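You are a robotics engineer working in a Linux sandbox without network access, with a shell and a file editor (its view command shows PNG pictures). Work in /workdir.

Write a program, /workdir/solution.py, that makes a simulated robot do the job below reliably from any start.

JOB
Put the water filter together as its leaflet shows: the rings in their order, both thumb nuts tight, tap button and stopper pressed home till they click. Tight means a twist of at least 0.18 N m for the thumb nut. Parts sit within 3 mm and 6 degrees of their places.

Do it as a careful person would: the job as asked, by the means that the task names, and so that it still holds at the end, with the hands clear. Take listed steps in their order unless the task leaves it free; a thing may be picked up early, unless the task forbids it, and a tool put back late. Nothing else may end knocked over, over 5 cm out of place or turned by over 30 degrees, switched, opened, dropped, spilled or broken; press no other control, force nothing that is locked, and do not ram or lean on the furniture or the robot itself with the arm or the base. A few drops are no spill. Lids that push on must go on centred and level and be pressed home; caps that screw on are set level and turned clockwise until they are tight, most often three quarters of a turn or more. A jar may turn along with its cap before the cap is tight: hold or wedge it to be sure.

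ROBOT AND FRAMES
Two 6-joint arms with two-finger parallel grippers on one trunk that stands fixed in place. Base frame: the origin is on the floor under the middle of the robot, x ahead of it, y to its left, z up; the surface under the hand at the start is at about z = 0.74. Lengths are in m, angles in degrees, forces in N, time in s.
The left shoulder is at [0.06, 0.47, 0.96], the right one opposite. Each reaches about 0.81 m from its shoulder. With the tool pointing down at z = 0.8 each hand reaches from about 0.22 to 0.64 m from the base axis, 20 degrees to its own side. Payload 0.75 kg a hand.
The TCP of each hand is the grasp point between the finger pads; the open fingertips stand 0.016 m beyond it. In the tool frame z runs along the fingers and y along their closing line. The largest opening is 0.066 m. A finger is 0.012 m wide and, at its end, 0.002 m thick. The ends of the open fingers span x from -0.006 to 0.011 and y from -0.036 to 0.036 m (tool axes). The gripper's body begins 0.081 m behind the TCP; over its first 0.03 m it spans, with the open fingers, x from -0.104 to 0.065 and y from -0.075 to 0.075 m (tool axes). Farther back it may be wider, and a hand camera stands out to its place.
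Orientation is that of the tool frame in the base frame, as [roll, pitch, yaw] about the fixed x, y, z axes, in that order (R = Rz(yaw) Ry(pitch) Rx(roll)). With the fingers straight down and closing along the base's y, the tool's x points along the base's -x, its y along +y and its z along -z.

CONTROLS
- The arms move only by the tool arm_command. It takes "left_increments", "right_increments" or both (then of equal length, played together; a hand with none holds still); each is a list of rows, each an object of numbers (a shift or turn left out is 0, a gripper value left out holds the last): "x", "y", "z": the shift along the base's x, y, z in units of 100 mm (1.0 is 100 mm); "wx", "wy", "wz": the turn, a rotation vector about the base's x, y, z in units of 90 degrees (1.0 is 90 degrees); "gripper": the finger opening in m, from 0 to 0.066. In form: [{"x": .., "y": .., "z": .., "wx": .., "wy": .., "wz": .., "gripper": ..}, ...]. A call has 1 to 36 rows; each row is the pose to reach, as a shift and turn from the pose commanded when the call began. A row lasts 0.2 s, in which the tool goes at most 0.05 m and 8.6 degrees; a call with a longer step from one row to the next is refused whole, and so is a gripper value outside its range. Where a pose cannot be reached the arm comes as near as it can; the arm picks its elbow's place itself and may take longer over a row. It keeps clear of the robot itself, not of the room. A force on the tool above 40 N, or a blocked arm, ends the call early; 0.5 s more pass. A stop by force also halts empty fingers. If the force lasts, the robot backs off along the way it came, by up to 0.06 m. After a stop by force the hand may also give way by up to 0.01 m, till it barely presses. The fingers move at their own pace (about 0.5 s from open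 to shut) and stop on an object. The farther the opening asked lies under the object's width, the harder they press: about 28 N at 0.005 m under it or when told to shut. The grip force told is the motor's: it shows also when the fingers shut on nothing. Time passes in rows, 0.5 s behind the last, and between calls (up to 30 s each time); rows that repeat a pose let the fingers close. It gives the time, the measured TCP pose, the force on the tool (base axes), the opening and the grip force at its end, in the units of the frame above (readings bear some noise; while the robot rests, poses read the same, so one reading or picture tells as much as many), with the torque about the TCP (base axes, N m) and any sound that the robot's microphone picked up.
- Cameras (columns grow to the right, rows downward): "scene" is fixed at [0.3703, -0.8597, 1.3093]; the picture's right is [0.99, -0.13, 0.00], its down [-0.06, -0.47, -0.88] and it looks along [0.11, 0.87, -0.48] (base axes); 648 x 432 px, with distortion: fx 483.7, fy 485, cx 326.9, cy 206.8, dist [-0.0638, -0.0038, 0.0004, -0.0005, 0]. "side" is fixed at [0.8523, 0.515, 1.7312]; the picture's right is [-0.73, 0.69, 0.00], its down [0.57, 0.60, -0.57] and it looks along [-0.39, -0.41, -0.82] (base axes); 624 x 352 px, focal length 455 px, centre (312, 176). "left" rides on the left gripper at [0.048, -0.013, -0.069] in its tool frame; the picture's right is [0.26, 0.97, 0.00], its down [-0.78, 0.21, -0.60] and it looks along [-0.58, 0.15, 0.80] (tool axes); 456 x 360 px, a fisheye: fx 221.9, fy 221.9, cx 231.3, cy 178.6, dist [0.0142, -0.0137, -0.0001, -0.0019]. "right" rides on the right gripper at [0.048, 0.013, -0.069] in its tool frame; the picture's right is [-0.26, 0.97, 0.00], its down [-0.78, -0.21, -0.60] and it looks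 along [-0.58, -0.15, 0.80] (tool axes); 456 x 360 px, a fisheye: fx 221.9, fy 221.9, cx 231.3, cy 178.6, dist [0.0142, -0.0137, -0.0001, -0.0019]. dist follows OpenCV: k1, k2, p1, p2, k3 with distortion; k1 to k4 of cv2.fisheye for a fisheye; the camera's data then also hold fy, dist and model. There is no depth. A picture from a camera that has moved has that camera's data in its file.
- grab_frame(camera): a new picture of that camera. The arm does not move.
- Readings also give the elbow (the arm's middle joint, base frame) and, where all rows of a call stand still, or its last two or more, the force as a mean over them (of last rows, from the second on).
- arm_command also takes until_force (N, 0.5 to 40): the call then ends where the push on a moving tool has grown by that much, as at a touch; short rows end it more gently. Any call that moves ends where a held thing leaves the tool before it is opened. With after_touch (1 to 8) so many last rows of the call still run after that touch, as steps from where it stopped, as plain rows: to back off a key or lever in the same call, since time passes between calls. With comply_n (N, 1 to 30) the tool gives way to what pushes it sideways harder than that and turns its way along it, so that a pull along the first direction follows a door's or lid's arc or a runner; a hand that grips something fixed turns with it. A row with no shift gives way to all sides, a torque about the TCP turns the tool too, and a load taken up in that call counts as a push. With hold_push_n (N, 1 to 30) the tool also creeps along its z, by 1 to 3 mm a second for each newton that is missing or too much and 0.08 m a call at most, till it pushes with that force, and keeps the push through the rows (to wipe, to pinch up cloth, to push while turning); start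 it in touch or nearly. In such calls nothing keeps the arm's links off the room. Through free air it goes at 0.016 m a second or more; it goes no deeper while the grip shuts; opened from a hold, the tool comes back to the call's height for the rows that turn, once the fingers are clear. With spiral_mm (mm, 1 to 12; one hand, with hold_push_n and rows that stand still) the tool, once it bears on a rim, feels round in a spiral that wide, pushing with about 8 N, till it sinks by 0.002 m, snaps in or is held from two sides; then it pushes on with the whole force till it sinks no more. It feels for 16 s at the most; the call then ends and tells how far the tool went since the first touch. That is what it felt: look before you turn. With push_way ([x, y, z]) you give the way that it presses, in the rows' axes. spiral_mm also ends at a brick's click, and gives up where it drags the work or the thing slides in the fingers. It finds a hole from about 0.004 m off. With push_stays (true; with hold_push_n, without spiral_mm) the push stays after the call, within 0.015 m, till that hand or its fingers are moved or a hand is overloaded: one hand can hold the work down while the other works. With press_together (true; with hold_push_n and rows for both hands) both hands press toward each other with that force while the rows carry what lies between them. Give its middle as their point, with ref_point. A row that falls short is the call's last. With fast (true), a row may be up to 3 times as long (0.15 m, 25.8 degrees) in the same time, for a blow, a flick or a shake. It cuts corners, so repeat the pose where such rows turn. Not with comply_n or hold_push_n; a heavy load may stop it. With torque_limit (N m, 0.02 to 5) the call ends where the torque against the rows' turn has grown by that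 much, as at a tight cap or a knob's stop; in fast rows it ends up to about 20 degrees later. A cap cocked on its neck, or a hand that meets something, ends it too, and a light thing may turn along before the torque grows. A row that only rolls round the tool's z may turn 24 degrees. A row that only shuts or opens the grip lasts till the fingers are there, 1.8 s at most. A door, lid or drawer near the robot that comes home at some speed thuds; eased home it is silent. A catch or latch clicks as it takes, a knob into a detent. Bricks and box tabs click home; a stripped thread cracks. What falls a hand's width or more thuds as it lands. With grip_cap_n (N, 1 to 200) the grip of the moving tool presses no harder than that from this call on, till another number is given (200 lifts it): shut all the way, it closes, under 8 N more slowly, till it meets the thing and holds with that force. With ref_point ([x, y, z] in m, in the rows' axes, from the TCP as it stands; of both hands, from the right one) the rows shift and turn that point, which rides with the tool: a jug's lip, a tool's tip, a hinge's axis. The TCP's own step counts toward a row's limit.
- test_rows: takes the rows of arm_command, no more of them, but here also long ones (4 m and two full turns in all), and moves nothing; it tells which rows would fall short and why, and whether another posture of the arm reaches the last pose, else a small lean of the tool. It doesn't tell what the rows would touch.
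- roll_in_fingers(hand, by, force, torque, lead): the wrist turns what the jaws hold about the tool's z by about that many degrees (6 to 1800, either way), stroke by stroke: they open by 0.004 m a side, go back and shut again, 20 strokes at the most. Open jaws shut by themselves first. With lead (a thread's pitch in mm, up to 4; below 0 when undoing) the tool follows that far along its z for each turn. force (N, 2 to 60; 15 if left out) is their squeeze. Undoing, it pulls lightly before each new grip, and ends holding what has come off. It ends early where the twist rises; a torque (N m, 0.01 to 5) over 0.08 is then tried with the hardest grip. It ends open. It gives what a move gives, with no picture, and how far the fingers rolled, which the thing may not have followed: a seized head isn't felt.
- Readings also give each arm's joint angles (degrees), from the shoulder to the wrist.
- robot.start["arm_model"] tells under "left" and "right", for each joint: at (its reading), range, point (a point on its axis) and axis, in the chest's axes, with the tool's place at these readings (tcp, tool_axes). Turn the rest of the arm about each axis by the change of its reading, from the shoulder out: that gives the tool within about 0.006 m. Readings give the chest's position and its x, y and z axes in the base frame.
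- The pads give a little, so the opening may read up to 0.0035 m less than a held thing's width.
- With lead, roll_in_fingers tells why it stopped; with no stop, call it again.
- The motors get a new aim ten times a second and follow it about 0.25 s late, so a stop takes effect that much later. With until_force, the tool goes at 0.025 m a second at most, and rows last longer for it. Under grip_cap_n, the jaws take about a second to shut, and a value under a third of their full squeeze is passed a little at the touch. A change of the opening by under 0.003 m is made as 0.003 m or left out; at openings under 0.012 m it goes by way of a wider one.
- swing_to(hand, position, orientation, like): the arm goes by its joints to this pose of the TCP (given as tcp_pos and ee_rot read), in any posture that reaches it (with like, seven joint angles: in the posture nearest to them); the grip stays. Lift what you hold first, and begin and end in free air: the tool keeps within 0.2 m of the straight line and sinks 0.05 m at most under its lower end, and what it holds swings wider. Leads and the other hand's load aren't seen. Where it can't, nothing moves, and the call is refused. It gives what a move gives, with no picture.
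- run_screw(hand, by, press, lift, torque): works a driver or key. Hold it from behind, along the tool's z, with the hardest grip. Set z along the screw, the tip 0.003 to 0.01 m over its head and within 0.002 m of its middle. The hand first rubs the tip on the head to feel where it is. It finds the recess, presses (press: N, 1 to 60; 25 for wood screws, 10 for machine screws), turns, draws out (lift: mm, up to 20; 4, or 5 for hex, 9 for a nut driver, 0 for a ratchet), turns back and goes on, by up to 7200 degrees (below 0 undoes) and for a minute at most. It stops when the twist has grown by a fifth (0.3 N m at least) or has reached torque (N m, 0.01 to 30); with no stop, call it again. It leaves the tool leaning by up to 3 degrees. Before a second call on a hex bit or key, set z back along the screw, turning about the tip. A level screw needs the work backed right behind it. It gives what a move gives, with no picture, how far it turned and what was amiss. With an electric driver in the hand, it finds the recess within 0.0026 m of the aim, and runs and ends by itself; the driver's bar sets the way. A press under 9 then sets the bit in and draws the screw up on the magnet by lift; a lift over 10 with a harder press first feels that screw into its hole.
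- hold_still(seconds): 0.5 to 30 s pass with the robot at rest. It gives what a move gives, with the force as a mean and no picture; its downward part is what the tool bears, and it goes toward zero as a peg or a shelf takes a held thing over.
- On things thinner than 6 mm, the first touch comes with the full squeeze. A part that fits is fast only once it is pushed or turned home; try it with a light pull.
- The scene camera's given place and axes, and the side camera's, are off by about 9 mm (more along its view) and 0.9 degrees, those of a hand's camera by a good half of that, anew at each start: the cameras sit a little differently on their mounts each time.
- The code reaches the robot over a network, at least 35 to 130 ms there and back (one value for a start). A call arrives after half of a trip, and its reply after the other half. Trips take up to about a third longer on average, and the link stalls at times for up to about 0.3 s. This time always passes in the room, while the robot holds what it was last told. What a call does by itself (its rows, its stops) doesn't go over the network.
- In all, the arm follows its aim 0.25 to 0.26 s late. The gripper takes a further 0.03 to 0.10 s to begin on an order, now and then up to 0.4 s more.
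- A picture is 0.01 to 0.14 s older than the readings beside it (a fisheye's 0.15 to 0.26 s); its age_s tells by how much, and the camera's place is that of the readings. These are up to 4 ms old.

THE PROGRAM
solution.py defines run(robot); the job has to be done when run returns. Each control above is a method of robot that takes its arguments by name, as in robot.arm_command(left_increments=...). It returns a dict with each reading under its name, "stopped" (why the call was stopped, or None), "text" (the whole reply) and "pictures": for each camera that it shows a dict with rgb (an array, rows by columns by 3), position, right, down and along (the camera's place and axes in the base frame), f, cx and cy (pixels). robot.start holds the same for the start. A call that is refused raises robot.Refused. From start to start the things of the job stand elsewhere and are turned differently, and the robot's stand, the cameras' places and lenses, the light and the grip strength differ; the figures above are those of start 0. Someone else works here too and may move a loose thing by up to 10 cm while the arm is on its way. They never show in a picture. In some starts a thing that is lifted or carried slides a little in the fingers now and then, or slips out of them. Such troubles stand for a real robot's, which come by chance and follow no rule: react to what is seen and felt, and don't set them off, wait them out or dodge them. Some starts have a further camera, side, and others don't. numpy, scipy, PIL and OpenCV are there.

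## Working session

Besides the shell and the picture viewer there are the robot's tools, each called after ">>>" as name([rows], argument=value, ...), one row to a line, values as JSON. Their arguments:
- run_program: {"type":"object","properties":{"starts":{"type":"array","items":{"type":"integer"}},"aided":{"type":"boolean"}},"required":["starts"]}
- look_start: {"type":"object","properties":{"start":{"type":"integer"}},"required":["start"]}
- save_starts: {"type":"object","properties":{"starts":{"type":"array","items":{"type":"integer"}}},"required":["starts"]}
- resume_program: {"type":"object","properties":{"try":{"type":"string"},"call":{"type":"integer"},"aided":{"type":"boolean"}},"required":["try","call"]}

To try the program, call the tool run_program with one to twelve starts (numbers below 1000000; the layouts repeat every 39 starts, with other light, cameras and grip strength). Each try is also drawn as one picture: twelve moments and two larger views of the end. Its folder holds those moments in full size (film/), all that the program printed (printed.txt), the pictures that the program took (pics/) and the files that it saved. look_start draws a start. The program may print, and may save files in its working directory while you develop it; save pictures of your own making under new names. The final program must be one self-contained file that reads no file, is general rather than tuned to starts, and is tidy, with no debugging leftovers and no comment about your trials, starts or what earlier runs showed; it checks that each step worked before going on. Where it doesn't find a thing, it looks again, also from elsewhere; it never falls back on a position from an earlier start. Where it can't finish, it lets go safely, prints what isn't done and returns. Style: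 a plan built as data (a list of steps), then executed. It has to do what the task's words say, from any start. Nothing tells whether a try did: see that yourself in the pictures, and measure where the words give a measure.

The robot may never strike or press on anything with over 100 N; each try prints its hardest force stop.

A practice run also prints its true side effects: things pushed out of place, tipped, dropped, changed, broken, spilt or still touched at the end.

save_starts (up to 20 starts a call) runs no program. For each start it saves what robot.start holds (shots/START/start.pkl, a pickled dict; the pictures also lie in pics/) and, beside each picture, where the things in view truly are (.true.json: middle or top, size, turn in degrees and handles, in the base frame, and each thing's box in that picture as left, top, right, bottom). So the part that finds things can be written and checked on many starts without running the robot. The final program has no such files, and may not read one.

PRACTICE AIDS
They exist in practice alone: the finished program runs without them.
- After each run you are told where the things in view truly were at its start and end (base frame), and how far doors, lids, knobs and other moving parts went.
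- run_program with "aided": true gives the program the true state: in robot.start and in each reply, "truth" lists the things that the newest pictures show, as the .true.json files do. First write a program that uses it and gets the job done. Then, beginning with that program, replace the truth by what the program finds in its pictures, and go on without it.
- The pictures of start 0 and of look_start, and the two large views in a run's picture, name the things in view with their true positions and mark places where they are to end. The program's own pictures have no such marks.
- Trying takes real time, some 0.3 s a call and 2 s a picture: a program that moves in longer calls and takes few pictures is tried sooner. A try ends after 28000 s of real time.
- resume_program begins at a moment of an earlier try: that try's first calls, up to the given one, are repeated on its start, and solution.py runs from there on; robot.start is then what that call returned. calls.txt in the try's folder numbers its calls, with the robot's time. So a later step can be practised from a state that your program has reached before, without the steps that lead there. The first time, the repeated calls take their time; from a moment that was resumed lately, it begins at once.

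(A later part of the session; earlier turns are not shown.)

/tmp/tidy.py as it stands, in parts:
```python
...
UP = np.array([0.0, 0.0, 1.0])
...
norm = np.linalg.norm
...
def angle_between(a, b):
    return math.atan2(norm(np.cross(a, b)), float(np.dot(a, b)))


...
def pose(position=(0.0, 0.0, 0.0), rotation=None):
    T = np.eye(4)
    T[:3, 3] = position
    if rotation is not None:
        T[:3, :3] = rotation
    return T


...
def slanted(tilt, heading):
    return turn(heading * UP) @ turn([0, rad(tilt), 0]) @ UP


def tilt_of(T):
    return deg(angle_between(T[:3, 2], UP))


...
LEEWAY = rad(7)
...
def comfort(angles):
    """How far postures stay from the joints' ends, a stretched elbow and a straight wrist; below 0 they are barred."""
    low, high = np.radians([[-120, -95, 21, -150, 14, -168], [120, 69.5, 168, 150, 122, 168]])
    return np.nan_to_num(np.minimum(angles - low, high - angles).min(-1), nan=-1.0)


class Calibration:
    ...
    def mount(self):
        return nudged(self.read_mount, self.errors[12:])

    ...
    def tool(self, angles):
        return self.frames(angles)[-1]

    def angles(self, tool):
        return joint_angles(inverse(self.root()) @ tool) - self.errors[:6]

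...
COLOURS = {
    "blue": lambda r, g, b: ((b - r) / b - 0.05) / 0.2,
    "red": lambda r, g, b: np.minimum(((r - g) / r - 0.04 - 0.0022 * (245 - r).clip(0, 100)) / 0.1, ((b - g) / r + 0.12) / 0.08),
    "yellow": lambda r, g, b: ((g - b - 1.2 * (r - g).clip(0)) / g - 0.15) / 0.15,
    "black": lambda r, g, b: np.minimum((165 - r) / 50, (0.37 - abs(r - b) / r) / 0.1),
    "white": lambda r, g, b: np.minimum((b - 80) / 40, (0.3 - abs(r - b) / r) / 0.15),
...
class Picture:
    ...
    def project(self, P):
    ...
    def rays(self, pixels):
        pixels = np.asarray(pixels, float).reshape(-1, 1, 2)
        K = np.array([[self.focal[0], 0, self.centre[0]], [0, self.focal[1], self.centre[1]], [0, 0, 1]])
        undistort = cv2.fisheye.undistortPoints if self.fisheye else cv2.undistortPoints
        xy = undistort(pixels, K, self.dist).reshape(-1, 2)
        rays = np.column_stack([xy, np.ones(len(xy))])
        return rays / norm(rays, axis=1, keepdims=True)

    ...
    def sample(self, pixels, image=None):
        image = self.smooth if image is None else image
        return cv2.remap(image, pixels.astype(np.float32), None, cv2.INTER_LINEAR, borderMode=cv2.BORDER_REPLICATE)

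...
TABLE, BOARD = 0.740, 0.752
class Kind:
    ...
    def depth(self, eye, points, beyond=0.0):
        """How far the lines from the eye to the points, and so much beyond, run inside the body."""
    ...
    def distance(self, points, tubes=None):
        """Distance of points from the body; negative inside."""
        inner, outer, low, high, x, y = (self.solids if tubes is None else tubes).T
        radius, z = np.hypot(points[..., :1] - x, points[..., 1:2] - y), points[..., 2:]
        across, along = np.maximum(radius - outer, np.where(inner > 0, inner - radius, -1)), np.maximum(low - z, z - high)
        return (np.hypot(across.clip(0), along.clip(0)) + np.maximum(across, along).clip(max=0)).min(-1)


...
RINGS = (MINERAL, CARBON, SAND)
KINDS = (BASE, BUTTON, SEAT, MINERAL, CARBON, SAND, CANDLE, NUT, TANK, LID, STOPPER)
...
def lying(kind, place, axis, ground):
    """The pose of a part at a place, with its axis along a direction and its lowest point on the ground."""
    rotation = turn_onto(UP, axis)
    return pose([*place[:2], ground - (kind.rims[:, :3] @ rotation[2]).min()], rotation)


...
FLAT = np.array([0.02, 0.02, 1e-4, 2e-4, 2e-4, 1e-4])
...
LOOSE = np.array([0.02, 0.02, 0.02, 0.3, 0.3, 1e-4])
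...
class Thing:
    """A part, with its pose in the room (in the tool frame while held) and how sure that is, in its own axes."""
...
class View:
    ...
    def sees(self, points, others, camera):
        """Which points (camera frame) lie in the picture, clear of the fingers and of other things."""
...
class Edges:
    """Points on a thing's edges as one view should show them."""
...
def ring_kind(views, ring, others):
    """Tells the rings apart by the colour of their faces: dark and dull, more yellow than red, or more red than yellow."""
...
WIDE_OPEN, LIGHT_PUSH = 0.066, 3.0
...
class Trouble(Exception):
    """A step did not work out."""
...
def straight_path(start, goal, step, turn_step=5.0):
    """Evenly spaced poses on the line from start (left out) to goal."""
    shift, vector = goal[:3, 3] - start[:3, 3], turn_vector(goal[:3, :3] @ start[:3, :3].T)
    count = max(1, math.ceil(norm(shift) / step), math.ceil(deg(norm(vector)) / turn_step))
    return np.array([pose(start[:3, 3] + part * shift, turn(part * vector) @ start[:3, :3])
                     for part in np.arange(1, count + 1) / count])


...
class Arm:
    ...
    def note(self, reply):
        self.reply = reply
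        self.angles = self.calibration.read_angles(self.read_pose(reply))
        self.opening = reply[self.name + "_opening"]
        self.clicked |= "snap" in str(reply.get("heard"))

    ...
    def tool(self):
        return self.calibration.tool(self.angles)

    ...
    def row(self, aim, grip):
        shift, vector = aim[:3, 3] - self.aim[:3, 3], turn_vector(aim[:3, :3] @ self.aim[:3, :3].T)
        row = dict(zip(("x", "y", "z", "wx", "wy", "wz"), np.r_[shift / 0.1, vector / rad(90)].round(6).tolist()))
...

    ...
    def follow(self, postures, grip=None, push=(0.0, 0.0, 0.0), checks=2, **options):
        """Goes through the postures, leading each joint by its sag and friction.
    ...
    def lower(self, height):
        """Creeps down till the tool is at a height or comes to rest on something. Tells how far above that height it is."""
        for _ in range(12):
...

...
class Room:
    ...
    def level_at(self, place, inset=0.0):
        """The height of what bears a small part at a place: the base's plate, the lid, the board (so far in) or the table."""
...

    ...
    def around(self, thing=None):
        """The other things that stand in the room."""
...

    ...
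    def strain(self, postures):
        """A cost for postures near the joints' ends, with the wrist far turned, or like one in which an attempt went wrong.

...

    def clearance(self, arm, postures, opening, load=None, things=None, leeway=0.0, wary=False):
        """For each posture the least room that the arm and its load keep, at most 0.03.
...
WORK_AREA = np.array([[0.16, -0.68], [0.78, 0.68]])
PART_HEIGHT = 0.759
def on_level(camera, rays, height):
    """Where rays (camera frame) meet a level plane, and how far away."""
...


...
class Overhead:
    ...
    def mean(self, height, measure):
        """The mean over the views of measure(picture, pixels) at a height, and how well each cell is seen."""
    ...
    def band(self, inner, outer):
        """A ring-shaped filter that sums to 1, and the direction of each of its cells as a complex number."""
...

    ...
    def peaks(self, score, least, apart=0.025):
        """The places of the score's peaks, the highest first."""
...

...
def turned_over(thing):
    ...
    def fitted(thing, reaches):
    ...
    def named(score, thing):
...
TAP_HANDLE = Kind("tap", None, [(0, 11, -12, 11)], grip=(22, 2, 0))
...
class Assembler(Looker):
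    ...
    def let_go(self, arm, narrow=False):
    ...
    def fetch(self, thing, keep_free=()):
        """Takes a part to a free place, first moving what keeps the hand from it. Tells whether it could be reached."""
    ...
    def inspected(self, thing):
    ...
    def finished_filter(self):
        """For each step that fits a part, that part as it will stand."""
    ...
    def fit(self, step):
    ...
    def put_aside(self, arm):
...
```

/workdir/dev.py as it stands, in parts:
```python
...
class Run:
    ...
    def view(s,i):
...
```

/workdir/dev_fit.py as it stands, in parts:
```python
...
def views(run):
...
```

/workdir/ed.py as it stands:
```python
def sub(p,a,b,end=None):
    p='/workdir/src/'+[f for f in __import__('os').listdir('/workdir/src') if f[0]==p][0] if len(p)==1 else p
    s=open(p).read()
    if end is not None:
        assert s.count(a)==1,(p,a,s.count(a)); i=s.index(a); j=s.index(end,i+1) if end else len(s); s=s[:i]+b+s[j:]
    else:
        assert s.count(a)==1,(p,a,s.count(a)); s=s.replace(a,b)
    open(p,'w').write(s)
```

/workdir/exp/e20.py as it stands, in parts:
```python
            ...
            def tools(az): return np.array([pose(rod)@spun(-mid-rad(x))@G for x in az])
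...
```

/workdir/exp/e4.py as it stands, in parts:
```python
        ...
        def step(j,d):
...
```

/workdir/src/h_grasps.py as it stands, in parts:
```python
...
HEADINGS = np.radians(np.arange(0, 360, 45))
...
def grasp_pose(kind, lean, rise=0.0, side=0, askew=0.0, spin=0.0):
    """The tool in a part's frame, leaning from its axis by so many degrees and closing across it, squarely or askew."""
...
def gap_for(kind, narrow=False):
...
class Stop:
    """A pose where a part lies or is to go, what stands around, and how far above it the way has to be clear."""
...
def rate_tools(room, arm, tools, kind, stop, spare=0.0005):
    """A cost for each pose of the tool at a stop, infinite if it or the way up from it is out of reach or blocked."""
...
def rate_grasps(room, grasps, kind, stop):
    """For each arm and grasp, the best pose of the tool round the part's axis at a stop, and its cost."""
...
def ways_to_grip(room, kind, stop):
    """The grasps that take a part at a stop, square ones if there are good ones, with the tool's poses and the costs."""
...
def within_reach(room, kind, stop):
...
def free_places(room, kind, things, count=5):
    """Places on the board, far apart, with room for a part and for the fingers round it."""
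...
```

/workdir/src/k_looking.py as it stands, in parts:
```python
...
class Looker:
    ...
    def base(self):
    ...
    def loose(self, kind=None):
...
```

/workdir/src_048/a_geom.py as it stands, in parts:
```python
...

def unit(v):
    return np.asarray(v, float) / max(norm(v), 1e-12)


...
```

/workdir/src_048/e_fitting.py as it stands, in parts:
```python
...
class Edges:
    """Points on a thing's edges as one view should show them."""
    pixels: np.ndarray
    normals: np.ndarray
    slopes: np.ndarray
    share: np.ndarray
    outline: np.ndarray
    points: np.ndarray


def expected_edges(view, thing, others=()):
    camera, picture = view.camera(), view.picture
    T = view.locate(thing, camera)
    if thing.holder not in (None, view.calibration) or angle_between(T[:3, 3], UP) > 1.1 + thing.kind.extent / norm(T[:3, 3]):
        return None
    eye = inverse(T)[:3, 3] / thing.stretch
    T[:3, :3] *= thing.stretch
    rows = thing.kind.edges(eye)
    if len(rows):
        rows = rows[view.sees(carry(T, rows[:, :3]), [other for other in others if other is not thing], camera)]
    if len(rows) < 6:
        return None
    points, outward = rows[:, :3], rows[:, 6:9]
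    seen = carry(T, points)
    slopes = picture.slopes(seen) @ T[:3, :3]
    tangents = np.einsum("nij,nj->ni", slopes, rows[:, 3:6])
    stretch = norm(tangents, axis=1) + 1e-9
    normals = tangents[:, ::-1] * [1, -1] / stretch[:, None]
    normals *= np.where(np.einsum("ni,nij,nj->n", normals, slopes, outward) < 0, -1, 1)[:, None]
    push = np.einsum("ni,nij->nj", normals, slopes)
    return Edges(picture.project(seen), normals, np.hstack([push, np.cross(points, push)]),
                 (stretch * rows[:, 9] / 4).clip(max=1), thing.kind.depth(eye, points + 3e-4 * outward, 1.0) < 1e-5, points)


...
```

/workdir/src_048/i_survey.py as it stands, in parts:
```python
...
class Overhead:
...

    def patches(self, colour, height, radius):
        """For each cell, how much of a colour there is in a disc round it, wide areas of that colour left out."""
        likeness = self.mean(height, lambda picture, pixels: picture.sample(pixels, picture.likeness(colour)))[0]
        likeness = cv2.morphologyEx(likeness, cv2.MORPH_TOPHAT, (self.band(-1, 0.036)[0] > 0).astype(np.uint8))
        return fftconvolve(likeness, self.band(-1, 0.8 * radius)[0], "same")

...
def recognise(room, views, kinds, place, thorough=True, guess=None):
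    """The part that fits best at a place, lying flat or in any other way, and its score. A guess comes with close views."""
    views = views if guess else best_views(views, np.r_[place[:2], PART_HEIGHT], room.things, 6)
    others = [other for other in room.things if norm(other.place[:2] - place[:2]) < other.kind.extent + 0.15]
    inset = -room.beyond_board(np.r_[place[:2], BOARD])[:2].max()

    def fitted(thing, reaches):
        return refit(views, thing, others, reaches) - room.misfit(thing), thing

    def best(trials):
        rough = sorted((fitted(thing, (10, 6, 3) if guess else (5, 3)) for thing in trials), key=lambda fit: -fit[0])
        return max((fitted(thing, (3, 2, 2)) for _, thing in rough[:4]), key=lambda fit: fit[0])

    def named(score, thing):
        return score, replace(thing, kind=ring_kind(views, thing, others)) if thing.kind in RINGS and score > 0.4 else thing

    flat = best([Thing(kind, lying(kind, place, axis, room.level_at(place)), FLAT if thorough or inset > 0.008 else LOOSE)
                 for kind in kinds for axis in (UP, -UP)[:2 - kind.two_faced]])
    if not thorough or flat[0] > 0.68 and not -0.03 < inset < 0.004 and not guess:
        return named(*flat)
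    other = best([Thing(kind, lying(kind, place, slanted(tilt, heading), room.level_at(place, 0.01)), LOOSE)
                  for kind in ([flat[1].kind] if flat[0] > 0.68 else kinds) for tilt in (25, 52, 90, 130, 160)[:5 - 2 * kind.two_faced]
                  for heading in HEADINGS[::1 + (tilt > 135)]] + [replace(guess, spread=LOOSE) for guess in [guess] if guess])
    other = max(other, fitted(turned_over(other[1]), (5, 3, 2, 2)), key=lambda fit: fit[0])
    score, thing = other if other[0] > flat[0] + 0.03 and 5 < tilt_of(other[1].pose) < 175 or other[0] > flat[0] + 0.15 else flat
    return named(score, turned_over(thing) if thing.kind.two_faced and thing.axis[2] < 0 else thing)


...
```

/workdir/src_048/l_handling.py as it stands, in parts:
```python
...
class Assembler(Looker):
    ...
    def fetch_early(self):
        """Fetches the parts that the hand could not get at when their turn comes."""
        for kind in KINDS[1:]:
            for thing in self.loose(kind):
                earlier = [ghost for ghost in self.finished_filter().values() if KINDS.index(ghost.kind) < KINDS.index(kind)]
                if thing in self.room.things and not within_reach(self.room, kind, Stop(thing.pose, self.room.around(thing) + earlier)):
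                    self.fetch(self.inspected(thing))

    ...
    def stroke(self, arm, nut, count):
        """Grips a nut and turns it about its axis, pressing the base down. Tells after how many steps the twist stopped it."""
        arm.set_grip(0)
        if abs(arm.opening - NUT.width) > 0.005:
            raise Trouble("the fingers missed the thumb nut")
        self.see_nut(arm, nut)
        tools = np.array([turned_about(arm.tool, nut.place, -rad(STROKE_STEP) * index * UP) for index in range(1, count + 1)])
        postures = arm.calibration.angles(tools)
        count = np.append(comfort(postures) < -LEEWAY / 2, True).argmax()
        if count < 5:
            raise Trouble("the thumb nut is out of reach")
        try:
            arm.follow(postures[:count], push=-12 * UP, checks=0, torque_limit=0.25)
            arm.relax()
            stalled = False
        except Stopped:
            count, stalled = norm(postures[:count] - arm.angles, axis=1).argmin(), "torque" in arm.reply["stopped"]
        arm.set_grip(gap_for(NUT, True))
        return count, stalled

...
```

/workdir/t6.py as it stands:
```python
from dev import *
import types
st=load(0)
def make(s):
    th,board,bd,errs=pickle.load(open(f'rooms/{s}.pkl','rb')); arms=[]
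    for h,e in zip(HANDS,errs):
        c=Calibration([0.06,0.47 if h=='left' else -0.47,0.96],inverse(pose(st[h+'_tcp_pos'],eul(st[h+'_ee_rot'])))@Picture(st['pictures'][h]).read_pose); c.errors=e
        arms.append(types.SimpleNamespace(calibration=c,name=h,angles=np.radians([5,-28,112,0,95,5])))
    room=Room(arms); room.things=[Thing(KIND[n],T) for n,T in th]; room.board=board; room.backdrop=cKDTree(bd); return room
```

```bash
cd /workdir; cat > e2.py <<'EOF'
from ed import sub
sub('k', '''            # A candle that lies on its side is white on white, and its fit needs a near start.
''', '''            # A candle on its side is white on white, so its fit has to begin close by.
''')
sub('l', '''    def put_aside(self, arm):
''', '''    def put_aside(self, arm):
        """Puts the held part on a free place; if there is none, lowers it till it rests on what lies below."""
''')
sub('l', '''        raise Trouble(f"there is no place to put the {kind.name} down")
''', '''        arm.lower(TABLE)
        return self.let_go(arm)
''')
EOF
python e2.py; awk '{ if (length($0)>130) print FILENAME": "FNR": "$0 }' src/*.py
```

```text
src/d_shapes.py: 35:         return rows[np.minimum(self.distance(rows[:, :3] + beside, self.tubes), self.distance(rows[:, :3] - beside, self.tubes)) > 0]
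src/d_shapes.py: 89: STOPPER = Kind("filler stopper", "blue", [(0, 12.4, -12.5, -2.6), (0, 19, -2.6, 11), (0, 17.6, 11, 12.5)], grip=(38, 6, 0), count=1, clearness=0.9)
src/e_fitting.py: 144:     prior = block_diag(*[block.stiffness() for block in [*things, *free_views]], *[np.diag(arm.spread ** -2.0) for arm in calibrations])
src/h_grasps.py: 22:     return np.array([grasp_pose(kind, *choice) for choice in choices]), np.sin(np.radians(lean)) ** 2 + 3 * (rise / kind.top) ** 2 + 60 * rise + 0.7 * (lean < 0)
src/h_grasps.py: 63:         least[index] = np.minimum(least[index], room.clearance(arm, postures, gap_for(kind, stop.final), things=things, wary=True))
src/h_grasps.py: 83:         best = np.argsort(costs + np.min([rate_tools(room, arm, stop.pose @ grasps, kind, stop, -0.05) for arm in room.arms], axis=0))[:20]
src/h_grasps.py: 107:     merit = np.where(gaps > 0.008, gaps.clip(max=0.045) - 0.1 * abs(places[:, 0] - 0.39) - 0.04 * abs(abs(places[:, 1]) - 0.18), -1)
src/h_grasps.py: 172:                 merit = worth * min(end - first, 60) / (1 + abs(lean) / 60 + 0.1 * (lean < 0) + 0.1 * room.strain(postures[[middle]])[0])
src/i_survey.py: 201:                   for kind in ([flat[1].kind] if flat[0] > 0.68 else kinds) for tilt in (25, 52, 90, 130, 160)[:5 - 2 * kind.two_faced]
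src/i_survey.py: 230:     return ([(place, TINTS[np.argmax([overhead.at(layer, place[None]) for layer in patches])]) for place in overhead.peaks(coloured, 0.3)]
src/l_handling.py: 147:         rated = [rate_grasps(self.room, grasps, TAP_HANDLE, Stop(base.pose @ tap, [base, *self.loose()], final=True)) for base in (self.base, ghost)]
src/l_handling.py: 185:                 if thing in self.room.things and not within_reach(self.room, kind, Stop(thing.pose, self.room.around(thing) + earlier)):
src/l_handling.py: 193:                 ghosts[step] = supports[step.kind] = Thing(step.kind, supports[step.support].pose @ pose(1e-3 * np.array(step.place)))
src/l_handling.py: 256:         """Lowers the held part into its place and lets go. Where it catches, it is lifted and tried again, then a little aside."""
```

```bash
cd /workdir; cat src/*.py > /tmp/before.py; awk '{ if (length($0)>120) print substr(FILENAME,5,1)":"FNR": "$0 }' src/*.py
```

```text
a:68:     return np.asarray(points, float) @ np.swapaxes(T[..., :3, :3], -1, -2) + (T[:3, 3] if T.ndim == 2 else T[:, None, :3, 3])
c:16:     "red": lambda r, g, b: np.minimum(((r - g) / r - 0.04 - 0.0022 * (245 - r).clip(0, 100)) / 0.1, ((b - g) / r + 0.12) / 0.08),
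c:79:             self.likenesses[colour] = COLOURS[colour](*np.moveaxis(self.smooth + 8, -1, 0)).clip(0, 1).astype(np.float32)
d:35:         return rows[np.minimum(self.distance(rows[:, :3] + beside, self.tubes), self.distance(rows[:, :3] - beside, self.tubes)) > 0]
d:71:         across, along = np.maximum(radius - outer, np.where(inner > 0, inner - radius, -1)), np.maximum(low - z, z - high)
d:84: CANDLE = Kind("ceramic candle", "white", [(22, 26.7, -31.3, 29.1), (4.1, 23.6, 25, 31)], grip=(54, 14, 0), clearness=0.65)
d:89: STOPPER = Kind("filler stopper", "blue", [(0, 12.4, -12.5, -2.6), (0, 19, -2.6, 11), (0, 17.6, 11, 12.5)], grip=(38, 6, 0), count=1, clearness=0.9)
e:91:     if thing.holder not in (None, view.calibration) or angle_between(T[:3, 3], UP) > 1.1 + thing.kind.extent / norm(T[:3, 3]):
e:109:                  (stretch * rows[:, 9] / 4).clip(max=1), thing.kind.depth(eye, points + 3e-4 * outward, 1.0) < 1e-5, points)
e:144:     prior = block_diag(*[block.stiffness() for block in [*things, *free_views]], *[np.diag(arm.spread ** -2.0) for arm in calibrations])
e:200:     """Tells the rings apart by the colour of their faces: dark and dull, more yellow than red, or more red than yellow."""
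e:203:     points = np.vstack([0.013 * spokes + ring.kind.top * UP, 0.013 * spokes + ring.kind.bottom * UP, ring.kind.radius * spokes])
f:101:             self.note(self.robot.arm_command(**{self.name + "_increments": [self.row(aim, grip) for aim in batch]}, **options))
f:154:         self.follow(self.calibration.angles(np.vstack([straight_path(self.tool, high, 0.01), straight_path(high, low, 0.004)])))
f:167:         """Creeps down till the tool is at a height or comes to rest on something. Tells how far above that height it is."""
g:77:         """The height of what bears a small part at a place: the base's plate, the lid, the board (so far in) or the table."""
g:94:         """From 0 up, how unlikely a thing's pose is: floating over what bears it, sunk in that, toppling, or inside another."""
g:107:         """A cost for postures near the joints' ends, with the wrist far turned, or like one in which an attempt went wrong.
h:22:     return np.array([grasp_pose(kind, *choice) for choice in choices]), np.sin(np.radians(lean)) ** 2 + 3 * (rise / kind.top) ** 2 + 60 * rise + 0.7 * (lean < 0)
h:63:         least[index] = np.minimum(least[index], room.clearance(arm, postures, gap_for(kind, stop.final), things=things, wary=True))
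h:71:     costs = np.array([rate_tools(room, arm, tools.reshape(-1, 4, 4), kind, stop).reshape(tools.shape[:2]) for arm in room.arms])
h:83:         best = np.argsort(costs + np.min([rate_tools(room, arm, stop.pose @ grasps, kind, stop, -0.05) for arm in room.arms], axis=0))[:20]
h:89:     """The grasps that take a part at a stop, square ones if there are good ones, with the tool's poses and the costs."""
h:107:     merit = np.where(gaps > 0.008, gaps.clip(max=0.045) - 0.1 * abs(places[:, 0] - 0.39) - 0.04 * abs(abs(places[:, 1]) - 0.18), -1)
h:116:     """The first move that takes a part towards its goal: right there, or to a place to regrasp it. None if there is none."""
h:123:         stops += [Stop(lying(kind, place, axis, BOARD), others) for axis in axes for place in free_places(room, kind, others)]
h:153:     costs = [ways_to_grip(room, thing.kind, Stop(thing.pose, [other for other in others if other is not blocker]))[2].min()
h:159:     """The arm and the tool's poses for the longest clockwise turn that a nut can be given, leaning little; no arm if none."""
h:172:                 merit = worth * min(end - first, 60) / (1 + abs(lean) / 60 + 0.1 * (lean < 0) + 0.1 * room.strain(postures[[middle]])[0])
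h:186:     """The cost and the posture of the best look at a point, from about so far before the fingers and from a new side."""
i:25:                         and np.all((place > WORK_AREA[0]) & (place < WORK_AREA[1])) and view.sees(rays, (), camera).all()):
i:43:             places[own] = on_level(arm.tool(angles[own] + offset * arm.spread[:6]) @ arm.mount(), rays[own], PART_HEIGHT)[0]
i:144:     pale = overhead.mean(TABLE + 0.004, lambda picture, pixels: picture.sample(pixels, picture.likeness("white")))[0] > 0.3
i:181:     """The part that fits best at a place, lying flat or in any other way, and its score. A guess comes with close views."""
i:194:         return score, replace(thing, kind=ring_kind(views, thing, others)) if thing.kind in RINGS and score > 0.4 else thing
i:196:     flat = best([Thing(kind, lying(kind, place, axis, room.level_at(place)), FLAT if thorough or inset > 0.008 else LOOSE)
i:201:                   for kind in ([flat[1].kind] if flat[0] > 0.68 else kinds) for tilt in (25, 52, 90, 130, 160)[:5 - 2 * kind.two_faced]
i:202:                   for heading in HEADINGS[::1 + (tilt > 135)]] + [replace(guess, spread=LOOSE) for guess in [guess] if guess])
i:204:     score, thing = other if other[0] > flat[0] + 0.03 and 5 < tilt_of(other[1].pose) < 175 or other[0] > flat[0] + 0.15 else flat
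i:230:     return ([(place, TINTS[np.argmax([overhead.at(layer, place[None]) for layer in patches])]) for place in overhead.peaks(coloured, 0.3)]
k:24:         return [thing for thing in self.room.around() if thing not in self.built.values() and kind in (None, thing.kind)]
k:43:         clear = (self.room.clearance(arm, postures, arm.opening, arm.held, leeway=arm.leeway) > 0.012) & (heights >= least)
k:44:         count = min(np.append(clear, True).argmax() + 1, np.append(comfort(postures) < -0.7 * arm.leeway, True).argmax())
k:53:             for posture in postures[self.room.clearance(arm, postures, WIDE_OPEN) > 0.015] if self.room.things else postures:
k:62:             choices = [(*viewpoint(self.room, arm, point, distance, views), arm) for arm in arms or self.arms if not arm.held]
k:133:         """Looks for lacking things of these kinds: round where they were last, where the view was poor, and all over."""
l:18:     """A part's pose in the tool frame once the pads have squared and centred it, with its y along their closing line."""
l:142:             gaps = norm(np.array([ghost.place, (ghost.pose @ tap)[:3, 3]])[:, :2] - thing.place[:2], axis=1) - thing.kind.radius
l:147:         rated = [rate_grasps(self.room, grasps, TAP_HANDLE, Stop(base.pose @ tap, [base, *self.loose()], final=True)) for base in (self.base, ghost)]
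l:184:                 earlier = [ghost for ghost in self.finished_filter().values() if KINDS.index(ghost.kind) < KINDS.index(kind)]
l:185:                 if thing in self.room.things and not within_reach(self.room, kind, Stop(thing.pose, self.room.around(thing) + earlier)):
l:193:                 ghosts[step] = supports[step.kind] = Thing(step.kind, supports[step.support].pose @ pose(1e-3 * np.array(step.place)))
l:251:             if aside < (5e-4 + 0.006 * part.kind.radius) * (1 + 0.15 * count) and tilt_of(seen) < step.askew + 0.3 * count:
l:256:         """Lowers the held part into its place and lets go. Where it catches, it is lifted and tried again, then a little aside."""
l:333:         """Grips a nut and turns it about its axis, pressing the base down. Tells after how many steps the twist stopped it."""
l:338:         tools = np.array([turned_about(arm.tool, nut.place, -rad(STROKE_STEP) * index * UP) for index in range(1, count + 1)])
l:411:     """Does something, and after trouble recovers and tries again. Gives the last trouble, or None once it has worked."""
```

```bash
cd /workdir; cp -r src src_pre_wrap; cat > e3.py <<'EOF'
from ed import sub
sub('a','''    return np.asarray(points, float) @ np.swapaxes(T[..., :3, :3], -1, -2) + (T[:3, 3] if T.ndim == 2 else T[:, None, :3, 3])
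''','''    origin = T[:3, 3] if T.ndim == 2 else T[:, None, :3, 3]
    return np.asarray(points, float) @ np.swapaxes(T[..., :3, :3], -1, -2) + origin
''')
sub('c','''.clip(0, 100)) / 0.1, ((b - g)''','''.clip(0, 100)) / 0.1,
                                      ((b - g)''')
sub('c','''            self.likenesses[colour] = COLOURS[colour](*np.moveaxis(self.smooth + 8, -1, 0)).clip(0, 1).astype(np.float32)
''','''            channels = np.moveaxis(self.smooth + 8, -1, 0)
            self.likenesses[colour] = COLOURS[colour](*channels).clip(0, 1).astype(np.float32)
''')
sub('d','''        return rows[np.minimum(self.distance(rows[:, :3] + beside, self.tubes), self.distance(rows[:, :3] - beside, self.tubes)) > 0]
''','''        return rows[np.min([self.distance(rows[:, :3] + side * beside, self.tubes) for side in (1, -1)], axis=0) > 0]
''')
sub('d','''        across, along = np.maximum(radius - outer, np.where(inner > 0, inner - radius, -1)), np.maximum(low - z, z - high)
''','''        across = np.maximum(radius - outer, np.where(inner > 0, inner - radius, -1))
        along = np.maximum(low - z, z - high)
''')
sub('d','''(4.1, 23.6, 25, 31)], grip=''','''(4.1, 23.6, 25, 31)],
              grip=''')
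sub('d','''(0, 17.6, 11, 12.5)], grip=''','''(0, 17.6, 11, 12.5)],
               grip=''')
sub('e','''    if thing.holder not in (None, view.calibration) or angle_between(T[:3, 3], UP) > 1.1 + thing.kind.extent / norm(T[:3, 3]):
''','''    out_of_sight = angle_between(T[:3, 3], UP) > 1.1 + thing.kind.extent / norm(T[:3, 3])
    if out_of_sight or thing.holder not in (None, view.calibration):
''')
sub('e','''    return Edges(picture.project(seen), normals, np.hstack([push, np.cross(points, push)]),
                 (stretch * rows[:, 9] / 4).clip(max=1), thing.kind.depth(eye, points + 3e-4 * outward, 1.0) < 1e-5, points)
''','''    outline = thing.kind.depth(eye, points + 3e-4 * outward, 1.0) < 1e-5
    return Edges(picture.project(seen), normals, np.hstack([push, np.cross(points, push)]),
                 (stretch * rows[:, 9] / 4).clip(max=1), outline)
''')
sub('e','''    outline: np.ndarray
    points: np.ndarray
''','''    outline: np.ndarray
''')
sub('e','''[*things, *free_views]], *[np.diag''','''[*things, *free_views]],
                       *[np.diag''')
sub('e','''Tells the rings apart by the colour of their faces: dark and dull, more yellow than red, or more red than yellow.''',
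 '''Tells the rings apart by their faces' colour: dark and dull, more yellow than red, or more red than yellow.''')
sub('e','''ring.kind.bottom * UP, ring.kind.radius * spokes])''','''ring.kind.bottom * UP,
                        ring.kind.radius * spokes])''')
sub('f','''            self.note(self.robot.arm_command(**{self.name + "_increments": [self.row(aim, grip) for aim in batch]}, **options))
''','''            rows = [self.row(aim, grip) for aim in batch]
            self.note(self.robot.arm_command(**{self.name + "_increments": rows}, **options))
''')
sub('f','''        self.follow(self.calibration.angles(np.vstack([straight_path(self.tool, high, 0.01), straight_path(high, low, 0.004)])))
''','''        approach = np.vstack([straight_path(self.tool, high, 0.01), straight_path(high, low, 0.004)])
        self.follow(self.calibration.angles(approach))
''')
sub('f','''Creeps down till the tool is at a height or comes to rest on something. Tells how far above that height it is.''',
 '''Creeps down till the tool is at a height or rests on something. Tells how far above that height it is.''')
sub('g','''The height of what bears a small part at a place: the base's plate, the lid, the board (so far in) or the table.''',
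 '''The height of what bears a small part at a place: a large thing, the board (so far in) or the table.''')
sub('g','''From 0 up, how unlikely a thing's pose is: floating over what bears it, sunk in that, toppling, or inside another.''',
 '''From 0 up, how unlikely a thing's pose is: floating, sunk in what bears it, toppling, or inside another.''')
sub('g','''A cost for postures near the joints' ends, with the wrist far turned, or like one in which an attempt went wrong.''',
 '''A cost for postures near the joints' ends, with the wrist far turned, or like one that led to trouble.''')
sub('h','''    return np.array([grasp_pose(kind, *choice) for choice in choices]), np.sin(np.radians(lean)) ** 2 + 3 * (rise / kind.top) ** 2 + 60 * rise + 0.7 * (lean < 0)
''','''    costs = np.sin(np.radians(lean)) ** 2 + 3 * (rise / kind.top) ** 2 + 60 * rise + 0.7 * (lean < 0)
    return np.array([grasp_pose(kind, *choice) for choice in choices]), costs
''')
sub('h','''        least[index] = np.minimum(least[index], room.clearance(arm, postures, gap_for(kind, stop.final), things=things, wary=True))
''','''        clearance = room.clearance(arm, postures, gap_for(kind, stop.final), things=things, wary=True)
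        least[index] = np.minimum(least[index], clearance)
''')
sub('h','''.reshape(tools.shape[:2]) for arm in room.arms])''','''.reshape(tools.shape[:2])
                      for arm in room.arms])''')
sub('h','''        best = np.argsort(costs + np.min([rate_tools(room, arm, stop.pose @ grasps, kind, stop, -0.05) for arm in room.arms], axis=0))[:20]
''','''        rated = [rate_tools(room, arm, stop.pose @ grasps, kind, stop, -0.05) for arm in room.arms]
        best = np.argsort(costs + np.min(rated, axis=0))[:20]
''')
sub('h','''The grasps that take a part at a stop, square ones if there are good ones, with the tool's poses and the costs.''',
 '''The grasps that take a part at a stop, square ones if they will do, with the tool's poses and the costs.''')
sub('h','''    merit = np.where(gaps > 0.008, gaps.clip(max=0.045) - 0.1 * abs(places[:, 0] - 0.39) - 0.04 * abs(abs(places[:, 1]) - 0.18), -1)
''','''    merit = gaps.clip(max=0.045) - 0.1 * abs(places[:, 0] - 0.39) - 0.04 * abs(abs(places[:, 1]) - 0.18)
    merit[gaps <= 0.008] = -1
''')
sub('h','''The first move that takes a part towards its goal: right there, or to a place to regrasp it. None if there is none.''',
 '''The first move that takes a part towards its goal, if any: right there, or to a place to regrasp it.''')
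sub('h','''others) for axis in axes for place in free_places(room, kind, others)]''','''others)
                  for axis in axes for place in free_places(room, kind, others)]''')
sub('h','''    costs = [ways_to_grip(room, thing.kind, Stop(thing.pose, [other for other in others if other is not blocker]))[2].min()
             + 5 * blocker.kind.extent for blocker in near]
''','''    stops = [Stop(thing.pose, [other for other in others if other is not blocker]) for blocker in near]
    costs = [ways_to_grip(room, thing.kind, stop)[2].min() + 5 * blocker.kind.extent
             for stop, blocker in zip(stops, near)]
''')
sub('h','''The arm and the tool's poses for the longest clockwise turn that a nut can be given, leaning little; no arm if none.''',
 '''The arm, if any, and the tool's poses for the longest clockwise turn that a nut can be given, leaning little.''')
sub('h','''                merit = worth * min(end - first, 60) / (1 + abs(lean) / 60 + 0.1 * (lean < 0) + 0.1 * room.strain(postures[[middle]])[0])
''','''                effort = 1 + abs(lean) / 60 + 0.1 * (lean < 0) + 0.1 * room.strain(postures[[middle]])[0]
                merit = worth * min(end - first, 60) / effort
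''')
sub('h','''The cost and the posture of the best look at a point, from about so far before the fingers and from a new side.''',
 '''The cost and the posture of the best look at a point, about so far before the fingers and from a new side.''')
sub('i','''(place < WORK_AREA[1])) and view.sees(rays, (), camera).all()):''','''(place < WORK_AREA[1]))
                        and view.sees(rays, (), camera).all()):''')
sub('i','''            places[own] = on_level(arm.tool(angles[own] + offset * arm.spread[:6]) @ arm.mount(), rays[own], PART_HEIGHT)[0]
''','''            cameras = arm.tool(angles[own] + offset * arm.spread[:6]) @ arm.mount()
            places[own] = on_level(cameras, rays[own], PART_HEIGHT)[0]
''')
sub('i','''    pale = overhead.mean(TABLE + 0.004, lambda picture, pixels: picture.sample(pixels, picture.likeness("white")))[0] > 0.3
''','''    pale = overhead.likeness("white", TABLE + 0.004) > 0.3
''')
sub('i','''    def patches(self, colour, height, radius):
''','''    def likeness(self, colour, height):
        return self.mean(height, lambda picture, pixels: picture.sample(pixels, picture.likeness(colour)))[0]

    def patches(self, colour, height, radius):
''')
sub('i','''        likeness = self.mean(height, lambda picture, pixels: picture.sample(pixels, picture.likeness(colour)))[0]
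        likeness = cv2.morphologyEx(likeness, cv2.MORPH_TOPHAT, (self.band(-1, 0.036)[0] > 0).astype(np.uint8))
''','''        wide = (self.band(-1, 0.036)[0] > 0).astype(np.uint8)
        likeness = cv2.morphologyEx(self.likeness(colour, height), cv2.MORPH_TOPHAT, wide)
''')
sub('i','''The part that fits best at a place, lying flat or in any other way, and its score. A guess comes with close views.''',
 '''The part that fits best at a place, lying flat or otherwise, and its score. A guess comes with close views.''')
sub('i','''        return score, replace(thing, kind=ring_kind(views, thing, others)) if thing.kind in RINGS and score > 0.4 else thing
''','''        kind = ring_kind(views, thing, others) if thing.kind in RINGS and score > 0.4 else thing.kind
        return score, replace(thing, kind=kind)
''')
sub('i','''    flat = best([Thing(kind, lying(kind, place, axis, room.level_at(place)), FLAT if thorough or inset > 0.008 else LOOSE)
''','''    spread = FLAT if thorough or inset > 0.008 else LOOSE
    flat = best([Thing(kind, lying(kind, place, axis, room.level_at(place)), spread)
''')
sub('i','''    other = best([Thing(kind, lying(kind, place, slanted(tilt, heading)''','''    tipped = [Thing(kind, lying(kind, place, slanted(tilt, heading), room.level_at(place, 0.01)), LOOSE)
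              for kind in ([flat[1].kind] if flat[0] > 0.68 else kinds)
              for tilt in (25, 52, 90, 130, 160)[:5 - 2 * kind.two_faced] for heading in HEADINGS[::1 + (tilt > 135)]]
    other = best(tipped + ([replace(guess, spread=LOOSE)] if guess else []))
    other = max(other, fitted(turned_over(other[1]), (5, 3, 2, 2)), key=lambda fit: fit[0])
    margin = 0.03 if 5 < tilt_of(other[1].pose) < 175 else 0.15
    score, thing = other if other[0] > flat[0] + margin else flat
''','''    return named(score, turned_over''')
sub('i','''for layer in patches])]) for place in overhead.peaks(coloured, 0.3)]''','''for layer in patches])])
             for place in overhead.peaks(coloured, 0.3)]''')
sub('k','''        return [thing for thing in self.room.around() if thing not in self.built.values() and kind in (None, thing.kind)]
''','''        return [thing for thing in self.room.around()
                if thing not in self.built.values() and kind in (None, thing.kind)]
''')
sub('k','''        clear = (self.room.clearance(arm, postures, arm.opening, arm.held, leeway=arm.leeway) > 0.012) & (heights >= least)
        count = min(np.append(clear, True).argmax() + 1, np.append(comfort(postures) < -0.7 * arm.leeway, True).argmax())
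''','''        clear = self.room.clearance(arm, postures, arm.opening, arm.held, leeway=arm.leeway) > 0.012
        count = min(first_true(clear & (heights >= least)) + 1, first_true(comfort(postures) < -0.7 * arm.leeway))
''')
sub('l','''np.append(comfort(postures) < -LEEWAY / 2, True).argmax()''','''first_true(comfort(postures) < -LEEWAY / 2)''')
sub('a','''def unit(v):
''','''def first_true(flags):
    """The index of the first flag that is set, or their number if none is."""
    return np.append(flags, True).argmax()


def unit(v):
''')
sub('k','''            for posture in postures[self.room.clearance(arm, postures, WIDE_OPEN) > 0.015] if self.room.things else postures:
''','''            if self.room.things:
                postures = postures[self.room.clearance(arm, postures, WIDE_OPEN) > 0.015]
            for posture in postures:
''')
sub('k','''views), arm) for arm in arms or self.arms if not arm.held]''','''views), arm)
                       for arm in arms or self.arms if not arm.held]''')
sub('k','''Looks for lacking things of these kinds: round where they were last, where the view was poor, and all over.''',
 '''Looks for lacking things of these kinds: round where they last were, in poorly seen places, and all over.''')
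sub('l','''A part's pose in the tool frame once the pads have squared and centred it, with its y along their closing line.''',
 '''A part's pose in the tool frame once the pads have squared and centred it, its y along their closing line.''')
sub('l','''            gaps = norm(np.array([ghost.place, (ghost.pose @ tap)[:3, 3]])[:, :2] - thing.place[:2], axis=1) - thing.kind.radius
''','''            gaps = [norm(T[:2, 3] - thing.place[:2]) - thing.kind.radius for T in (ghost.pose, ghost.pose @ tap)]
''')
sub('l','''        rated = [rate_grasps(self.room, grasps, TAP_HANDLE, Stop(base.pose @ tap, [base, *self.loose()], final=True)) for base in (self.base, ghost)]
''','''        stops = [Stop(base.pose @ tap, [base, *self.loose()], final=True) for base in (self.base, ghost)]
        rated = [rate_grasps(self.room, grasps, TAP_HANDLE, stop) for stop in stops]
''')
sub('l','''        for kind in KINDS[1:]:
            for thing in self.loose(kind):
                earlier =''','''        for rank, kind in enumerate(KINDS):
            for thing in self.loose(kind):
                earlier = [ghost for ghost in self.finished_filter().values() if ghost.kind in KINDS[:rank]]
                stop = Stop(thing.pose, self.room.around(thing) + earlier)
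                if thing in self.room.things and not within_reach(self.room, kind, stop):
''','''                    self.fetch(self.inspected(thing))''')
sub('l','''                ghosts[step] = supports[step.kind] = Thing(step.kind, supports[step.support].pose @ pose(1e-3 * np.array(step.place)))
''','''                place = supports[step.support].pose @ pose(1e-3 * np.array(step.place))
                ghosts[step] = supports[step.kind] = Thing(step.kind, place)
''')
sub('l','''            if aside < (5e-4 + 0.006 * part.kind.radius) * (1 + 0.15 * count) and tilt_of(seen) < step.askew + 0.3 * count:
''','''            centred = aside < (5e-4 + 0.006 * part.kind.radius) * (1 + 0.15 * count)
            if centred and tilt_of(seen) < step.askew + 0.3 * count:
''')
sub('l','''Lowers the held part into its place and lets go. Where it catches, it is lifted and tried again, then a little aside.''',
 '''Lowers the held part into place and lets go. If it catches, lifts it and tries again, then a little aside.''')
sub('l','''Grips a nut and turns it about its axis, pressing the base down. Tells after how many steps the twist stopped it.''',
 '''Grips a nut and turns it, pressing the base down. Tells the steps turned and whether the twist ended them.''')
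sub('l','''* index * UP) for index in range(1, count + 1)])''','''* index * UP)
                          for index in range(1, count + 1)])''')
sub('l','''Does something, and after trouble recovers and tries again. Gives the last trouble, or None once it has worked.''',
 '''Does something; after trouble recovers and tries again. Gives the last trouble, or None once it has worked.''')
EOF
grep -n "\.points" src/*.py exp/log.py; python e3.py; awk '{ if (length($0)>120) print substr(FILENAME,5,1)":"FNR": "$0 }' src/*.py; diff -r src_pre_wrap src | grep -c '^>'; cat t11.py; cat par.sh; head -30 dev.py
```

```text
107
from dev import *
import types
for d in sys.argv[1:]:
    R=Run(d); c=[s['call'] for s in R.snaps if s['name'] in('prepare','draw_base_near')][0]; T=list(R.set(c)); t0=time.time()
    for cal in R.cals.values(): cal.errors=np.zeros(18); cal.expected=np.zeros(18)
    V=[R.view(i) for i in R.grabs(1,c)[:24]]; cals=R.cals
    for h,cal in cals.items():
        vs=[v for v in V if v.h==h]; M=mount_from_fingers([v.picture for v in vs],cal.read_mount,vs[-1].opening)
        cal.expected[12:]=cal.errors[12:]=difference(cal.read_mount,M)
    room=Room([types.SimpleNamespace(calibration=cal) for cal in cals.values()]); del R
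    D=take_stock(room,V); out=[]
    for t in room.things:
        o=min(T,key=lambda o:norm(o.place-t.place)); e=norm(o.place-t.place)*1e3
        if o.kind is not t.kind or e>4: out.append(f'{t.kind.name}{t.place.round(3)} vs {o.kind.name} e{e:.0f}')
    out+=[f'LACKS {k.name}' for k in KINDS if room.lacks(k)]
    print(d[5:],out,[(t.kind.name,t.place.round(2).tolist()) for t in D],f'{time.time()-t0:.0f}s',flush=True)
#!/bin/bash
# usage: par.sh script.py args...   (splits args over two processes)
export OMP_NUM_THREADS=1 OPENBLAS_NUM_THREADS=1; S=$1; shift; A=(); B=(); i=0
for x in "$@"; do if [ $((i%2)) = 0 ]; then A+=($x); else B+=($x); fi; i=$((i+1)); done
python $S "${A[@]}" > /tmp/o1 2>&1 & python $S "${B[@]}" > /tmp/o2 2>&1; wait; cat /tmp/o1 /tmp/o2
import sys,glob
for _f in sorted(glob.glob('/workdir/src/*.py')): exec(compile(open(_f).read(),_f,'exec'))
from lib_dev import *
np.set_printoptions(precision=2,suppress=True,linewidth=200)
def eul(e): return Rotation.from_euler('xyz',e,degrees=True).as_matrix()
def dots(a,uvs,k=2,col=(0,255,0),r=12):
    for u in uvs: cv2.circle(a,tuple(np.rint(((u+.5)*k-.5)*16).astype(int)),r,col,-1,cv2.LINE_AA,4)
    return a
from scipy.optimize import least_squares
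KIND={k.name:k for k in KINDS}; KIND['filter base']=BASE
def true_thing(o):
    k=KIND[o['name']]; c=np.array(o['centre'])
    if k is BASE:
        y=rad(o['yaw']); return Thing(k,pose([c[0]-0.0195*math.sin(y),c[1]+0.0195*math.cos(y),BOARD],turn([0,0,y-math.pi/2])),np.array([1e-3,1e-3,1e-5,1e-5,1e-5,0.01]))
    if o['tilt']==0:
        z=min((TABLE,BOARD),key=lambda z:abs(z-o['foot_top_z'][0])); c[2]=z-k.bottom if abs(z-o['foot_top_z'][0])<0.002 else c[2]
        return Thing(k,pose(c),np.array([3e-4,3e-4,1e-4,1e-4,1e-4,1e-4]))
def log_views(run,cals=None):
    log=pickle.load(open(run+'/log.pkl','rb')); st=log[0][2]; out=[]; last=st
    cals=cals or {h:Calibration([0.06,0.47 if h=='left' else -0.47,0.96],inverse(pose(st[h+'_tcp_pos'],eul(st[h+'_ee_rot'])))@Picture(st['pictures'][h]).read_pose) for h in HANDS}
    for i,(name,k,r) in enumerate(log):
        if 'left_tcp_pos' in r: last=r
        if name=='grab_frame' and k['camera'] in HANDS:
            h=k['camera']; v=View(Picture(r['pictures'][h]),cals[h],cals[h].read_angles(pose(last[h+'_tcp_pos'],eul(last[h+'_ee_rot']))),last[h+'_opening']); v.i=i; v.h=h; v.truth=r.get('truth'); out.append(v)
    return out,cals,log
def overlay(v,things,k=2,others=(),gam=1):
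    a=up((255*(v.picture.rgb/255.)**gam).astype(np.uint8),k)
    for t in things:
        e=expected_edges(v,t,list(things)+list(others))
        if e: dots(a,e.pixels[e.outline],k,r=10+2*k); dots(a,e.pixels[~e.outline],k,(255,0,255),r=10+2*k)
```

```bash
cd /workdir; pkill -f dry.py; cat dry_a.out; cat src/*.py > solution.py; python -m py_compile solution.py && ./par.sh t11.py runs/048_start273 runs/048_start286 runs/048_start277 runs/048_start292 runs/047_start241 runs/047_start258
```

```text
0 L31 base[ 0.55 -0.02]-88 OK D Sfill Stap  Scera st96 st128 Suppe 75s
2 L31 base[ 0.55 -0.02]-177 OK st112 st100 41s
048_start273 [] [] 30s
048_start277 [] [] 29s
047_start241 [] [] 31s
048_start286 [] [] 36s
048_start292 [] [] 37s
047_start258 [] [] 35s
```

```bash
cd /workdir; timeout 500 ./par.sh dry.py 0 4 6 8 10 12
```

```text
0 L31 base[ 0.55 -0.02]-88 OK D Sfill Stap  Scera st96 st128 Suppe 81s
6 L17 base[ 0.53 -0.04]180 OK st132 st104 44s
10 L29 base[ 0.48 -0.03]92 OK Stap  Scera st144 st116 66s
4 L28 base[ 0.47 -0.04]-3 FAIL Stopped, because the tap button could not be gripped as its place asks. Not done: fit the  D Ssand X(tap is out of reach) D X(tap is out of reach) D X(tap is out of reach) Suppe Stap  Stap  Stap  Stap  Stap  Stap  Stap  X(tap button could not be gripped as its place asks) Stap  Stap  Stap  Stap  Stap  Stap  X(tap button could not be gripped as its place asks) Stap  294s
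8 L28 base[ 0.47 -0.06]177 OK D Stap  st240 st140 Sfill 76s
12 L24 base[ 0.52 -0.04]180 OK D D Ssand Stap  st240 st140 71s
```

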